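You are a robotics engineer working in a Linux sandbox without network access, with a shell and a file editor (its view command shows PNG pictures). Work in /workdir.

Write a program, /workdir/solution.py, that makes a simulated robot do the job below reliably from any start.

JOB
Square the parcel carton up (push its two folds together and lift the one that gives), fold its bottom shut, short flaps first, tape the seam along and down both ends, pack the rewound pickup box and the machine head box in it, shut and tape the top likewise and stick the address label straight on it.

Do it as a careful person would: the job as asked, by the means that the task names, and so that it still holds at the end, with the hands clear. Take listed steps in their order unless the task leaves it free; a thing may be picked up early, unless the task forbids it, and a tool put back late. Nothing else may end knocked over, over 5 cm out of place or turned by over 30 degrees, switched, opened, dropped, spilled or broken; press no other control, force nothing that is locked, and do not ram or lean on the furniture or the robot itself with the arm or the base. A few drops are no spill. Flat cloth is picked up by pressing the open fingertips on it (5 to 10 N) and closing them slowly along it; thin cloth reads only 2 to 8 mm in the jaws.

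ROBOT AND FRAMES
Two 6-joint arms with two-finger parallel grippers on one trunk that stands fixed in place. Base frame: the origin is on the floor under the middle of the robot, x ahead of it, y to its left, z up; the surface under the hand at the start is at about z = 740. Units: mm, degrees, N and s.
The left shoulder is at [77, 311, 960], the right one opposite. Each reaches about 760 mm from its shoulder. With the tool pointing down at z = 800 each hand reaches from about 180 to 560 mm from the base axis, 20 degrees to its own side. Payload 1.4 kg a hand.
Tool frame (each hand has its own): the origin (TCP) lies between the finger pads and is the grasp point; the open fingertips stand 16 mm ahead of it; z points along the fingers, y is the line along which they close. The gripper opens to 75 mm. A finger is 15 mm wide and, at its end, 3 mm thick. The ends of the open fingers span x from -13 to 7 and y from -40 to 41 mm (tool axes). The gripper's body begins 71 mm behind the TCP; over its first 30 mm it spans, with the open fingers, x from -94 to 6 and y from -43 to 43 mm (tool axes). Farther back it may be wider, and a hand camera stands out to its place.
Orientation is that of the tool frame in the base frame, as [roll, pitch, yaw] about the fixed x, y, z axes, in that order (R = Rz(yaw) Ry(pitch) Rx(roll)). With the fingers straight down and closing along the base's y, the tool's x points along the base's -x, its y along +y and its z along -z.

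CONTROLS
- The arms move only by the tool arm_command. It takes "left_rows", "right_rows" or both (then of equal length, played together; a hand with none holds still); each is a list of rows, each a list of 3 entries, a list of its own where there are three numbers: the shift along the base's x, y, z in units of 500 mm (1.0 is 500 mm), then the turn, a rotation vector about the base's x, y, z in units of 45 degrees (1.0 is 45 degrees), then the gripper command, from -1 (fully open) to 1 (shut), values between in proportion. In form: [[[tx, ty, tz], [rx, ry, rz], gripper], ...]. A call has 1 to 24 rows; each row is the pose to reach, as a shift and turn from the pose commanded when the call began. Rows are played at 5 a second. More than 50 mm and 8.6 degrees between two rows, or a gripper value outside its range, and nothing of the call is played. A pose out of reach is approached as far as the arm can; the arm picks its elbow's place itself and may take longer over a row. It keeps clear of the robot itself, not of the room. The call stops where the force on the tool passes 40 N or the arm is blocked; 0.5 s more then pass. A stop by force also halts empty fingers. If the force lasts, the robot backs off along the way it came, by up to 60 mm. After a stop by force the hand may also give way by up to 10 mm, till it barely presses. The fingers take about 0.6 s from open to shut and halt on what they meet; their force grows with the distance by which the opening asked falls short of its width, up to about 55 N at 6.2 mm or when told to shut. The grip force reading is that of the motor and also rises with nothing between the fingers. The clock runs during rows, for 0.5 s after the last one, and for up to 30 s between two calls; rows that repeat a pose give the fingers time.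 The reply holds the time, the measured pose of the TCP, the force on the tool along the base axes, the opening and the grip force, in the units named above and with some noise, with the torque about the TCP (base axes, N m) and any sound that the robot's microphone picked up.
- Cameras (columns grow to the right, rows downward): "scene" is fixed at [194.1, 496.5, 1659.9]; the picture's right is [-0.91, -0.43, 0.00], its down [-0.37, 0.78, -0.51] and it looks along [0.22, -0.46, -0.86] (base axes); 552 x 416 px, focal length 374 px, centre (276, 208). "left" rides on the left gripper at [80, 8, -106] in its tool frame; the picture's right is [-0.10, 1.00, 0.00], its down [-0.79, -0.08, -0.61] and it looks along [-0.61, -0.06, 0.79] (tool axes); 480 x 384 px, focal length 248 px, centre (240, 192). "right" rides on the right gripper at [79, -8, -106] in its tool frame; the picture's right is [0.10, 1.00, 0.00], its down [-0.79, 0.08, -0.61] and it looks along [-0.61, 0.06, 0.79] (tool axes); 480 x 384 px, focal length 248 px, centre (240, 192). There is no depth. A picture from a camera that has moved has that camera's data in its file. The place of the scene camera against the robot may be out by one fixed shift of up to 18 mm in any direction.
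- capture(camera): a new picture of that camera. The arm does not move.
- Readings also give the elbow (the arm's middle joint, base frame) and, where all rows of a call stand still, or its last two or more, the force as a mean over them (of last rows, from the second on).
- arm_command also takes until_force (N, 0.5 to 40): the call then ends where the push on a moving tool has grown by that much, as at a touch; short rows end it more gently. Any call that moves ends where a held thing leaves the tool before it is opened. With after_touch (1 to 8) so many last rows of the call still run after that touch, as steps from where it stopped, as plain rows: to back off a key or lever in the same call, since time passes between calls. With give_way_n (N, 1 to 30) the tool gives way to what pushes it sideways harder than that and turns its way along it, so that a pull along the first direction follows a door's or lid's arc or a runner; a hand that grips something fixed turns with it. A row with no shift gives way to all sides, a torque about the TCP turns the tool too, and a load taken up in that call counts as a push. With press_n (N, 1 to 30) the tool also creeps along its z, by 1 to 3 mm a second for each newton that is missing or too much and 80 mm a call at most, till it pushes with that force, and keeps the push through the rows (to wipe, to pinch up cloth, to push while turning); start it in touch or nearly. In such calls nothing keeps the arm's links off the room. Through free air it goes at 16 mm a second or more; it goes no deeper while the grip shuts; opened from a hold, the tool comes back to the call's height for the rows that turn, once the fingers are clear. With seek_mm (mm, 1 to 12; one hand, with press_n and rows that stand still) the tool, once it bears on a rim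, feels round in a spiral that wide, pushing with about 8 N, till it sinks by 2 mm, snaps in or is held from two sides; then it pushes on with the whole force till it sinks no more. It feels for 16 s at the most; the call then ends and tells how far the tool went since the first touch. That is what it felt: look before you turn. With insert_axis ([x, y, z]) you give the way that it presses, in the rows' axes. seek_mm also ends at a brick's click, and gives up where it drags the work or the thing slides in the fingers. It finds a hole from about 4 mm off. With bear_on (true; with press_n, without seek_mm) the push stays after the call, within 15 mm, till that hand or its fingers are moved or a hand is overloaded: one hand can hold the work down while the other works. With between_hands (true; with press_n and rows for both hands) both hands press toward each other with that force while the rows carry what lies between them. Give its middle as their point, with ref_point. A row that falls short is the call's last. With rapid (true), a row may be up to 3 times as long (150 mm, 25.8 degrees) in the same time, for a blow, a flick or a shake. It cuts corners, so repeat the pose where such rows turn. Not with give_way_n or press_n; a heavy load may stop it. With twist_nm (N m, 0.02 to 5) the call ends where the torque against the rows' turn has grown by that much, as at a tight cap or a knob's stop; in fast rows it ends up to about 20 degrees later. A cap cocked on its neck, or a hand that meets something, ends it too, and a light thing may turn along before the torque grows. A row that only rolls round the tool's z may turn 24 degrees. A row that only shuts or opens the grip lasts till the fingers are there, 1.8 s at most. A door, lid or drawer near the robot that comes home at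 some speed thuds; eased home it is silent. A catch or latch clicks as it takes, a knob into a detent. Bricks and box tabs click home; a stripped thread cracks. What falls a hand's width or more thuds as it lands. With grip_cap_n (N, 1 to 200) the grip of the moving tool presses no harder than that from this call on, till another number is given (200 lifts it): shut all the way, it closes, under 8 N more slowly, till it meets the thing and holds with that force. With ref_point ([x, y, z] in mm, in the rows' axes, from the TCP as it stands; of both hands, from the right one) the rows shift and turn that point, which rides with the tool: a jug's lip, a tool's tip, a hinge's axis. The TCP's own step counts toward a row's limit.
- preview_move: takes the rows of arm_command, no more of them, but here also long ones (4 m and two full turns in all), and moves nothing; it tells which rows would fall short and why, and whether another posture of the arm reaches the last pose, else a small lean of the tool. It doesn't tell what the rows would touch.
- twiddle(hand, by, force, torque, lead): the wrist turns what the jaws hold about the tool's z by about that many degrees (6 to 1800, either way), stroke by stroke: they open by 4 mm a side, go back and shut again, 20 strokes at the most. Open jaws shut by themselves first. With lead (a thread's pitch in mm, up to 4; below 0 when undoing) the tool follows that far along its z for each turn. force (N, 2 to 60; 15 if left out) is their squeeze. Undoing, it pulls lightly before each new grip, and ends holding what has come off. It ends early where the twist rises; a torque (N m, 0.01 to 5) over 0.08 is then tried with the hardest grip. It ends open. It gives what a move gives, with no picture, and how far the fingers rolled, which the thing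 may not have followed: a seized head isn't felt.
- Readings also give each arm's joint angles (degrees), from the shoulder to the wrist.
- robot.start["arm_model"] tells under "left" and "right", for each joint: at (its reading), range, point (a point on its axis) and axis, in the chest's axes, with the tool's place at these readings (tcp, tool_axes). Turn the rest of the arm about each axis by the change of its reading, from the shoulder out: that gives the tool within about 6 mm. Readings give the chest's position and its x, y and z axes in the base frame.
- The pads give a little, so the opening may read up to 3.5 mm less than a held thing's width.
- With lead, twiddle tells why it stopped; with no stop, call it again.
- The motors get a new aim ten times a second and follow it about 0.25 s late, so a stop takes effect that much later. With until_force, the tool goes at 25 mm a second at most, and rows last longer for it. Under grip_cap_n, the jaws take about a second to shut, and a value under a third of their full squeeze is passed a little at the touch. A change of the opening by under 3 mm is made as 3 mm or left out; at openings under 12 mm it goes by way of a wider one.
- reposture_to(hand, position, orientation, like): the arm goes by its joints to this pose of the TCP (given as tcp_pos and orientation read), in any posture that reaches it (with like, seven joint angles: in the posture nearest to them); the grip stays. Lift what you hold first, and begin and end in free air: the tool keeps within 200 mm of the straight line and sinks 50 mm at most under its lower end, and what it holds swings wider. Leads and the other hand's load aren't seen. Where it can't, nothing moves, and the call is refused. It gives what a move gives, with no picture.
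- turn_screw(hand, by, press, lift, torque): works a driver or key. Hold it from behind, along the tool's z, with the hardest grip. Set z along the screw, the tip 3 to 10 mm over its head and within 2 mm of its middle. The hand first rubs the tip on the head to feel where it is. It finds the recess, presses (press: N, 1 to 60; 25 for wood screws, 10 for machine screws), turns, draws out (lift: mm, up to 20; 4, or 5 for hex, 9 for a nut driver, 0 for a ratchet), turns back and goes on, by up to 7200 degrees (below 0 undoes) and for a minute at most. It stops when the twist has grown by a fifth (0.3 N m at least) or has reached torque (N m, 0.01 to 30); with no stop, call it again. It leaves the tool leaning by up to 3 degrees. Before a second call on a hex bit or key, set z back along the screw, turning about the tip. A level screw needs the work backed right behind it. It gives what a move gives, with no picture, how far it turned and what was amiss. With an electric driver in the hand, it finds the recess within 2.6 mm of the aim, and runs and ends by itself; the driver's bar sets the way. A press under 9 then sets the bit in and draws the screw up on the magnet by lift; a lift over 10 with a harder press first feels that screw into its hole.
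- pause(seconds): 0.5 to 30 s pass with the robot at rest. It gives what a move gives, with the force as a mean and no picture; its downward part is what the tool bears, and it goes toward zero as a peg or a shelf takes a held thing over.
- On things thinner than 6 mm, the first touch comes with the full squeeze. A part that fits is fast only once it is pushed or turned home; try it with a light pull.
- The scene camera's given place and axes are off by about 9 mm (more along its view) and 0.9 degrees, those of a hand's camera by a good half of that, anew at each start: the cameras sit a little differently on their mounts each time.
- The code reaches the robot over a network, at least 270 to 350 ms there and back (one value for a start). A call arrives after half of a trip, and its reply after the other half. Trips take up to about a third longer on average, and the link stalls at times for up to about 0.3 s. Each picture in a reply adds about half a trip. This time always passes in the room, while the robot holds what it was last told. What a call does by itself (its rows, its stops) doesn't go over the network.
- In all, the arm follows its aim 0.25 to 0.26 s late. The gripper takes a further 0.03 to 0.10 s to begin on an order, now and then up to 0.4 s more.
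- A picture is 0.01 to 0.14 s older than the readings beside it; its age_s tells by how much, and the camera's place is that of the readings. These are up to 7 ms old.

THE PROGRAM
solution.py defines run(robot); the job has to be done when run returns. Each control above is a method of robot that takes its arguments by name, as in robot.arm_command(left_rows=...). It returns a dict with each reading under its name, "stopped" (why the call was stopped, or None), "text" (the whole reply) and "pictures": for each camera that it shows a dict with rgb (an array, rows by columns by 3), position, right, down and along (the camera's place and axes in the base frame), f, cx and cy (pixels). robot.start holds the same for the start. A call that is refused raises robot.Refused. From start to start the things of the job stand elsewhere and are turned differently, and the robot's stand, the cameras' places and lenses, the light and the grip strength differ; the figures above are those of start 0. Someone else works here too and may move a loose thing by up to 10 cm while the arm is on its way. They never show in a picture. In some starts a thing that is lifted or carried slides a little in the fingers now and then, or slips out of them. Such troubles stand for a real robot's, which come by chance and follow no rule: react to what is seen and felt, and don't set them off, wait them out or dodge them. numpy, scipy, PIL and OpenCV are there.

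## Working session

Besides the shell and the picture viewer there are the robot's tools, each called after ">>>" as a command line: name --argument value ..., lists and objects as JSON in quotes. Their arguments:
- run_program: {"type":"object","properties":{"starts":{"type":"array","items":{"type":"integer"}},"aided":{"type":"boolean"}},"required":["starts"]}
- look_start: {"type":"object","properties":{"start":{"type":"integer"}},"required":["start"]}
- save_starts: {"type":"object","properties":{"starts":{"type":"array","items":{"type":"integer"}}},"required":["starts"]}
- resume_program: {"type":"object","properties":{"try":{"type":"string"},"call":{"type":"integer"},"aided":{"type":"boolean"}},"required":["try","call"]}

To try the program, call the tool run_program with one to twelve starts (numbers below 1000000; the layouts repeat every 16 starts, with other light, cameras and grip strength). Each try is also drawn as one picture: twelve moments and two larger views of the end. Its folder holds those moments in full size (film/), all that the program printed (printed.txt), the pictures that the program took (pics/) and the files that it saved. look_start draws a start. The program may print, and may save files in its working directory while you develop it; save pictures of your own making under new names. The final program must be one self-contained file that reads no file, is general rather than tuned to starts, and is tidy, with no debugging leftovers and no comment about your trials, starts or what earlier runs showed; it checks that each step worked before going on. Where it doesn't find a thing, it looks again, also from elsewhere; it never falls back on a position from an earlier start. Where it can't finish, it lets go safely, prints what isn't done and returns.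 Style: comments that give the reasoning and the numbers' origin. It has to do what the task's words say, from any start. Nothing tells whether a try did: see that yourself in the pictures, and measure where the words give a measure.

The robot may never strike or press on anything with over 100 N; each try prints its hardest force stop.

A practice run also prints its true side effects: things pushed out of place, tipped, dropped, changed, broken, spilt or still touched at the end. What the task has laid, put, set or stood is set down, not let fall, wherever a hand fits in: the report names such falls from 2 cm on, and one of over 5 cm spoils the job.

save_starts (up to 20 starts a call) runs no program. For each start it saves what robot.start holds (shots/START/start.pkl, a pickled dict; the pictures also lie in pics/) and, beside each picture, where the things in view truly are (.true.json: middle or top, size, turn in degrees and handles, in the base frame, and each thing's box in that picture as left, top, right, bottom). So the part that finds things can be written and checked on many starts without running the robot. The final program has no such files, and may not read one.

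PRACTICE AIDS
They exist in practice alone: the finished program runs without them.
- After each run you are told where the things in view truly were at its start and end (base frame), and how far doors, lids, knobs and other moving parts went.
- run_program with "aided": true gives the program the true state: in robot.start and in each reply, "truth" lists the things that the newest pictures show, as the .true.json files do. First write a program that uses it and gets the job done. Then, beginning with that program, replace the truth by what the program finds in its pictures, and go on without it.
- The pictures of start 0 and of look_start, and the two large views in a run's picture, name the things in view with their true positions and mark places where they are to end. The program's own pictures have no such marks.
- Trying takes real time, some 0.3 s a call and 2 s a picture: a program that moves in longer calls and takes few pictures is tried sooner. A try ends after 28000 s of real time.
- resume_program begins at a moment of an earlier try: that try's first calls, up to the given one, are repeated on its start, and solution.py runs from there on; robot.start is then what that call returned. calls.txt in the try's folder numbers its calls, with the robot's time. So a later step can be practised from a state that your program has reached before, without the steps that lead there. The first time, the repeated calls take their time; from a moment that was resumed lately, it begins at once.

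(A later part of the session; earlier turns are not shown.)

```bash
cd /workdir; ls; wc -l *.py
```

```text
__pycache__
aided.py
core.py
dev.py
dry.py
dry.sh
ex.py
gun.py
job.py
kin.py
known
lay.py
lib.py
old
pics
recs.py
runs
scan.py
shots
show.sh
solution.py
sq.py
start0
sv.py
t.py
t2.py
t3.py
t4.py
tab.py
tools.py
v
   136 aided.py
   424 core.py
    81 dev.py
    39 dry.py
   163 ex.py
    52 gun.py
  1000 job.py
    61 kin.py
    21 lay.py
   153 lib.py
    17 recs.py
    29 scan.py
     3 solution.py
    45 sq.py
    15 sv.py
    15 t.py
    18 t2.py
    30 t3.py
    20 t4.py
    16 tab.py
    48 tools.py
  2386 total
```

```bash
cd /workdir; cat core.py
```

```text
import functools
import itertools
import re
from collections import namedtuple

import cv2
import numpy as np
from scipy.optimize import least_squares
from scipy.sparse.csgraph import dijkstra
from scipy.spatial.transform import Rotation


# ---------------------------------------------------------------- geometry

def V(*a):
    return np.array(a, float)


X, Y, Z = np.eye(3)
HANDS = ('left', 'right')
OTHER = {'left': 'right', 'right': 'left'}
TABLE = 740.0


def unit(v):
    return np.asarray(v, float) / np.linalg.norm(v)


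def sin(deg):
    return np.sin(np.radians(deg))


def cos(deg):
    return np.cos(np.radians(deg))


def exp(turn):
    """Rotation matrix of a rotation vector in degrees."""
    return cv2.Rodrigues(np.radians(turn))[0]


def log(R):
    return np.degrees(Rotation.from_matrix(R).as_rotvec())


def Rz(deg):
    return exp(Z * deg)


def heading(deg):
    return V(cos(deg), sin(deg), 0)


def azimuth(v):
    return np.degrees(np.arctan2(v[1], v[0]))


def wrap(deg, period=360):
    return (deg + period / 2) % period - period / 2


def cross(a, b):
    return V(a[1] * b[2] - a[2] * b[1], a[2] * b[0] - a[0] * b[2], a[0] * b[1] - a[1] * b[0])


def frame(z, x):
    """Axes with this z, and x as near to the given one as can be."""
    z = unit(z)
    x = unit(x - z * (x @ z))
    return np.array([x, cross(z, x), z]).T


def blend(A, B, t):
    return exp(log(B @ A.T) * t) @ A


DOWN = frame(-Z, -X)


def tool(az, tilt, roll=0):
    """Fingers leaning by tilt from straight down toward az; at roll 0 the camera trails."""
    return Rz(az) @ exp(-Y * tilt) @ DOWN @ Rz(roll)


Box = namedtuple('Box', 'c R size')


def box_distance(P, box):
    d = np.abs((P - box.c) @ box.R) - np.asarray(box.size) / 2
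    return np.linalg.norm(np.maximum(d, 0), axis=-1) + np.minimum(d.max(-1), 0)


# ---------------------------------------------------------------- the arms

# Link lengths and joint ranges as robot.start["arm_model"] gives them.
BASE = {'left': V(60, 300, 960), 'right': V(60, -300, 960)}
UPPER, FORE, WRIST, CRANK = 264.0, 252.2, 74.0, 13.76
HAND = V(44, 0, 166.3)
Q_MIN, Q_MAX = V(-140, -88, 2, -88, -88, -118), V(140, 118, 175, 88, 88, 118)
# Each joint is a spring (N m/rad): torque reading over deflection.
STIFFNESS = V(80, 80, 80, 10, 10, 10)
TIP = V(0, 0, 16)


def ik(hand, p, R):
    """Joint angles, least margin to a limit (degrees) and points along the links; takes stacks."""
    W = p - R @ HAND - BASE[hand]
    a = np.arctan2(W[..., 1], W[..., 0])
    ca, sa = np.cos(a), np.sin(a)

    def in_plane(v):
        return ca * v[..., 0] + sa * v[..., 1], ca * v[..., 1] - sa * v[..., 0], v[..., 2]

    def point(r, z):
        return BASE[hand] + np.stack([(20 + r) * ca, (20 + r) * sa, z], -1)

    zx, zy, zz = in_plane(R[..., 2])
    xx, xy, xz = in_plane(R[..., 0])
    yaw, pitch = np.arcsin(np.clip(zy, -1, 1)), np.arctan2(-zz, zx)
    cp, sp = np.cos(pitch), np.sin(pitch)
    roll = np.arctan2(np.cos(yaw) * xy - np.sin(yaw) * (xx * cp - xz * sp), -xx * sp - xz * cp)
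    r, z = np.hypot(W[..., 0], W[..., 1]) - 20 - WRIST * cp, W[..., 2] + WRIST * sp
    d = np.hypot(r, z)
    bend = np.arccos(np.clip((d * d - UPPER ** 2 - FORE ** 2) / (2 * UPPER * FORE), -1, 1))
    j2 = np.arctan2(r, z) - np.arctan2(FORE * np.sin(bend), UPPER + FORE * np.cos(bend))
    j3 = bend + np.radians(CRANK)
    q = np.degrees(np.stack([a, j2, j3, pitch + np.pi / 2 - j2 - j3, yaw, roll], -1))
    margin = np.minimum(np.minimum(q - Q_MIN, Q_MAX - q).min(-1), (UPPER + FORE - d) / 2)
    elbow, wrist, last = point(UPPER * np.sin(j2), UPPER * np.cos(j2)), point(r, z), W + BASE[hand]
    motor = last + 55 * np.stack([sp * ca, sp * sa, cp], -1)
    links = np.stack([elbow, .67 * elbow + .33 * wrist, .33 * elbow + .67 * wrist, wrist, last, motor], -2)
    return q, margin, links


def fk(hand, q):
    """TCP and axes at these joint angles; takes stacks."""
    a, j2, j3, j4, yaw, roll = np.moveaxis(q, -1, 0)[..., None]
    fore, pitch = j2 + j3 - CRANK, j2 + j3 + j4 - 90
    out, side = cos(a) * X + sin(a) * Y, cos(a) * Y - sin(a) * X
    ahead, below = cos(pitch) * out - sin(pitch) * Z, -sin(pitch) * out - cos(pitch) * Z
    last = (BASE[hand] + out * (20 + UPPER * sin(j2) + FORE * sin(fore))
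            + Z * (UPPER * cos(j2) + FORE * cos(fore)) + WRIST * ahead)
    z, y = cos(yaw) * ahead + sin(yaw) * side, cos(yaw) * side - sin(yaw) * ahead
    x = cos(roll) * below + sin(roll) * y
    R = np.stack([x, np.cross(z, x), z], -1)
    return last + R @ HAND, R


def jacobian(hand, q):
    """Rows: the TCP's shift (m) and turn (rad) for one radian of each joint."""
    p, R = fk(hand, q)
    A, pitch = Rz(q[0]), q[1] + q[2] + q[3] - 90
    shoulder = BASE[hand] + 20 * A[:, 0]
    elbow = shoulder + A @ V(sin(q[1]), 0, cos(q[1])) * UPPER
    last = p - R @ HAND
    wrist = last - A @ V(cos(pitch), 0, -sin(pitch)) * WRIST
    axes = np.array([Z, A[:, 1], A[:, 1], A[:, 1], A @ V(sin(pitch), 0, cos(pitch)), R[:, 2]])
    points = np.array([BASE[hand], shoulder, elbow, wrist, last, last])
    return np.vstack([np.cross(axes, p - points).T / 1000, axes.T])


def wrench(force, arm=0 * Z):
    """Force (N) and torque (N m) about the TCP, for a force that acts arm (mm) away from it."""
    return np.concatenate([force, cross(arm, force) / 1000])


@functools.lru_cache(None)
def hand_points(hand, opening):
    """Balls (middles in tool axes, radii) that cover the fin-shaped fingers, body and camera."""
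    balls = []
    for side in (-1, 1):
        for z, x0, x1, thick in [(15, -7, 6, 3), (0, -17, 7, 4), (-18, -32, 8, 7), (-38, -50, 10, 14),
                                 (-50, -68, 11, 18), (-60, -92, 12, 21), (-70, -92, 12, 21)]:
            for x in np.linspace(x0, x1, 2 + int((x1 - x0) / 30)):
                balls += [(x, side * opening / 2, z, 0), (x, side * (opening / 2 + thick), z, 0)]
    balls += [(x, y, z, 0) for x in (-90, -44, 6) for y in (-43, 0, 43) for z in (-71, -85)]
    balls += [(-44, 0, -105, 30), (-44, 0, -135, 30), (-72, 0, -95, 18), (10, 0, -110, 8),
              (45, 0, -110, 8), (82, 8 if hand == 'left' else -8, -108, 18)]
    balls = np.array(balls, float)
    return balls[:, :3], balls[:, 3]


def arm_balls(hand, p, R, opening):
    """Balls that cover hand and arm at these poses, their radii, and the joint margin."""
    _, margin, links = ik(hand, p, R)
    P, radii = hand_points(hand, opening)
    P = p[..., None, :] + P @ np.swapaxes(R, -1, -2)
    return np.concatenate([P, links], -2), np.r_[radii, 45, 38, 38, 42, 35, 36], margin


# The robot's own platform and mast, measured in the scene camera's pictures.
BODY = [Box(V(40, 0, 873), np.eye(3), (250, 850, 50)), Box(V(-40, 0, 1300), np.eye(3), (70, 70, 850)),
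        *[Box(base - Z * 25, np.eye(3), (130, 130, 110)) for base in BASE.values()]]


def clearance(P, radii, boxes, floor=TABLE):
    """Least distance of each set of balls from the table and the boxes."""
    d = (P[..., 2] - radii).min(-1) - floor
    for box in boxes:
        d = np.minimum(d, (box_distance(P, box) - radii).min(-1))
    return d


def arm_boxes(hand, p, R, opening):
    """The arm as an obstacle for the other one."""
    links = ik(hand, p, R)[2]
    boxes = [Box(p + R @ V(*c), R, size) for c, size in
             [((-5, 0, -4), (26, opening + 12, 40)), ((-21, 0, -34), (62, opening + 28, 22)),
              ((-41, 0, -58), (104, opening + 42, 28)), ((-44, 0, -85), (100, 86, 30)),
              ((-44, 0, -135), (64, 64, 70)), ((50, 0, -108), (100, 44, 36))]]
    for a, b in (BASE[hand], links[0]), (links[0], links[3]), (links[3], links[4]), (links[4], links[5]):
        boxes.append(Box((a + b) / 2, frame(b - a, V(.3, .5, .8)), (76, 76, np.linalg.norm(b - a) + 60)))
    return boxes


def find_route(hand, start, goal, opening, boxes, held=None, wanted=25):
    """Joint angles along a free way between two postures, or None. A roadmap is searched, and
    only the legs of the shortest way are checked. Near its ends the way may be as tight as they are."""
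    def room(q):
        p, R = fk(hand, q)
        P, radii, margin = arm_balls(hand, p, R, opening)
        if held is not None:
            P = np.concatenate([P, p[:, None] + held[0] @ np.swapaxes(R, 1, 2)], 1)
            radii = np.r_[radii, held[1]]
        return np.where(margin > min(3, tightest), clearance(P, radii, boxes), -99), p

    def leg(a, b):
        return a + (b - a) * np.linspace(0, 1, 2 + int(np.abs(b - a) @ lever / 22))[:, None]

    def free(q):
        d, p = room(q)
        near = [e - 2 + .25 * np.linalg.norm(p - at, axis=1) for e, at in zip(ends, places)]
        return d >= np.minimum(wanted, np.minimum(*near))

    lever = V(8, 8, 7, 4, 3, 2)  # about the mm that the hand moves for a degree of each joint
    tightest = min(ik(hand, *fk(hand, q))[1] for q in (start, goal)) - 1
    ends, places = room(np.array([start, goal]))
    random = np.random.default_rng(0)
    for count in 0, 120, 500:
        nodes = [start, goal]
        for q in start, goal:
            p, R = fk(hand, q)
            for back, up in itertools.product((0, 40, 90), (0, 40, 90, 160)):
                nodes.append(ik(hand, p - R[:, 2] * back + Z * up, R)[0])
        t = random.random((count, 1))
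        around = start + (goal - start) * t + random.normal(size=(count, 6)) * V(18, 18, 22, 22, 20, 25)
        nodes = np.vstack([nodes, around + V(0, -12, -5, 0, 0, 0)])
        keep = free(nodes) & (nodes > Q_MIN).all(1) & (nodes < Q_MAX).all(1)
        keep[:2] = True
        nodes = nodes[keep]
        cost = np.linalg.norm((nodes[:, None] - nodes) * lever, axis=2) + 40
        checked = set()
        for _ in range(40 + count):
            length, before = dijkstra(cost, indices=0, return_predecessors=True)
            if not np.isfinite(length[1]):
                break
            route = [1]
            while route[0]:
                route.insert(0, before[route[0]])
            for i, j in zip(route, route[1:]):
                if (i, j) not in checked and not free(leg(nodes[i], nodes[j])).all():
                    cost[i, j] = cost[j, i] = 0
                    break
                checked.add((i, j))
            else:
                return np.vstack([leg(nodes[i], nodes[j])[1:] for i, j in zip(route, route[1:])])
    return None


# A wanted state of a hand: TCP, axes, opening (mm) and the wrench that it is to exert.
Way = namedtuple('Way', 'p R opening push', defaults=(None,) * 4)
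FREE = np.zeros(6)


def fill(last, way):
    """What a way leaves out stays as it was."""
    return Way(*(a if b is None else b for a, b in zip(last, way)))


class Arms:
    """Plays wanted poses on the robot. The joints are springs, so a push or a carried weight
    is made by commanding each joint beyond its wanted angle by torque / stiffness."""

    def __init__(self, robot):
        self.robot, self.reply, self.sounds = robot, robot.start, []
        self.load = {h: (0.0, 0 * Z) for h in HANDS}
        self.sent = {h: self.pose(h) for h in HANDS}
        self.want = {h: Way(*self.pose(h), 75, FREE) for h in HANDS}

    def call(self, name, **args):
        reply = getattr(self.robot, name)(**args)
        if 'left_tcp_pos' in reply:
            self.reply = reply
        self.sounds += re.findall(r'\w+', ' '.join(re.findall(r'heard:(.*)', reply['text'])))
        return reply

    def heard(self, sound):
        """How often this sound has come since it was last asked for."""
        count = self.sounds.count(sound)
        self.sounds = [other for other in self.sounds if other != sound]
        return count

    def pose(self, hand):
        R = Rotation.from_euler('xyz', self.reply[hand + '_orientation'], degrees=True).as_matrix()
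        return np.array(self.reply[hand + '_tcp_pos'], float), R

    def opening(self, hand):
        return self.reply[hand + '_opening']

    def weight(self, hand, R):
        newtons, middle = self.load[hand]
        return wrench(newtons * Z, R @ middle)

    def command(self, hand, way):
        q = ik(hand, way.p, way.R)[0]
        J = jacobian(hand, q)
        bend = J.T @ (way.push + self.weight(hand, way.R)) / STIFFNESS
        # The robot calls an arm blocked once its command lies some 75 mm from it.
        bend *= .06 / max(.06, np.linalg.norm(J[:3] @ bend))
        return fk(hand, np.clip(q + np.degrees(bend), Q_MIN + 1, Q_MAX - 1))

    def line(self, hand, ways, step=35, turn=7, start=None):
        """Rows along straight lines through these ways; what a way leaves out stays as it was."""
        rows, last = [], start or self.want[hand]
        for way in ways:
            way = fill(last, way)
            spin = log(way.R @ last.R.T)
            n = int(np.ceil(max(1, np.linalg.norm(way.p - last.p) / step, np.linalg.norm(spin) / turn,
                                np.linalg.norm(way.push[:3] - last.push[:3]) / 2.5)))
            for t in np.arange(1, n + 1) / n:
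                rows.append(Way(last.p + (way.p - last.p) * t, exp(spin * t) @ last.R, way.opening,
                                last.push + (way.push - last.push) * t))
            last = way
        return rows

    def play(self, paths, **options):
        """Plays rows for one hand or both together; returns why it was stopped, or None."""
        paths = {h: list(itertools.accumulate(rows, fill, initial=self.want[h]))[1:] for h, rows in paths.items()}
        n = max(len(rows) for rows in paths.values())
        steps, last = [], dict(self.sent)
        for i in range(n):
            ways = {h: rows[min(i, len(rows) - 1)] for h, rows in paths.items()}
            poses = {h: self.command(h, way) for h, way in ways.items()}
            parts = int(np.ceil(max(max(1, np.linalg.norm(p - last[h][0]) / 48,
                                        np.linalg.norm(log(R @ last[h][1].T)) / 8.3)
                                    for h, (p, R) in poses.items())))
            for t in np.arange(1, parts + 1) / parts:
                steps.append({h: (last[h][0] + (p - last[h][0]) * t, blend(last[h][1], R, t), ways[h])
                              for h, (p, R) in poses.items()})
            last.update(poses)
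        for i in range(0, len(steps), 24):
            chunk = steps[i:i + 24]
            rows = {h + '_rows': self.rows(h, [(*s[h][:2], s[h][2].opening) for s in chunk]) for h in paths}
            reply = self.call('arm_command', **rows, **options)
            for h in paths:
                self.sent[h], self.want[h] = chunk[-1][h][:2], chunk[-1][h][2]
            if reply['stopped'] or 'as far as the arm can' in reply['text']:
                self.recover(paths)
                return reply['stopped'] or 'out of reach'
        return None

    def rows(self, hand, poses):
        p0, R0 = self.sent[hand]
        return [[((p - p0) / 500).tolist(), (log(R @ R0.T) / 45).tolist(), float(np.clip(1 - opening / 37.5, -1, 1))]
                for p, R, opening in poses]

    def reaches(self, hand, ways, then=()):
        """Asks the robot whether its own guard would let the hand take these ways, and then the other
        hand those. Three rows lead there, and don't count."""
        commands = [self.command(hand, fill(self.want[hand], way)) for way in ways[:12]]
        start, goal = ik(hand, *self.sent[hand])[0], ik(hand, *commands[0])[0]
        poses = {hand: list(zip(*fk(hand, start + (goal - start) * V(.25, .5, .75)[:, None]))) + commands}
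        if then:
            other = OTHER[hand]
            poses[other] = [self.sent[other]] * len(poses[hand]) + [self.command(other, way) for way in then]
            poses[hand] += commands[-1:] * len(then)
        try:
            reply = self.call('preview_move', **{h + '_rows': self.rows(h, [(*c, 0) for c in poses[h]]) for h in poses})
        except self.robot.Refused:
            return True
        return all(int(row) <= 3 for row in re.findall(r"row (\d+): the arm would meet", reply['text']))

    def recover(self, hands):
        """After a stop the commanded pose isn't told, so it is set anew to where the hand is."""
        for h in hands:
            p, R = self.pose(h)
            self.sent[h], self.want[h] = (p, R), Way(p, R, self.want[h].opening, FREE)
            try:
                self.call('reposture_to', hand=h, position=self.reply[h + '_tcp_pos'],
                          orientation=self.reply[h + '_orientation'], like=self.reply[h + '_joint angles'])
            except self.robot.Refused:
                # The motors' torque then shows it roughly.
                q = ik(h, p, R)[0]
                felt = np.r_[self.reply[h + '_contact_force'], self.reply[h + '_torque']]
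                self.sent[h] = fk(h, q - np.degrees(jacobian(h, q).T @ felt / STIFFNESS))

    def move(self, hand, *ways, step=35, turn=7, **options):
        return self.play({hand: self.line(hand, ways, step, turn)}, **options)

    def move_both(self, left, right, step=35, turn=7):
        return self.play({'left': self.line('left', left, step, turn),
                          'right': self.line('right', right, step, turn)})

    def shift(self, hand, by, **options):
        return self.move(hand, Way(self.want[hand].p + by), **options)

    def grip(self, hand, opening, **options):
        way = self.want[hand]._replace(opening=opening)
        return self.play({hand: [way] * 3}, **options)

    def error(self, hand):
        """How far the hand is from where it is wanted: shift (mm) and turn (degrees)."""
        (p, R), want = self.pose(hand), self.want[hand]
        return p - want.p, log(R @ want.R.T)

    def exerted(self, hand, point=TIP):
        """The force (N) that the hand exerts at this point of the tool, from the springs' deflection."""
        p, R = self.pose(hand)
        q = ik(hand, p, R)[0]
        J = jacobian(hand, q)
        torque = STIFFNESS * np.radians(ik(hand, *self.sent[hand])[0] - q) - J.T @ self.weight(hand, R)
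        A = J.T @ np.array([wrench(e, R @ point) for e in np.eye(3)]).T
        friction = V(.8, .8, .8, .15, .15, .15)
        return np.linalg.lstsq(A / friction[:, None], torque / friction, rcond=None)[0]
```

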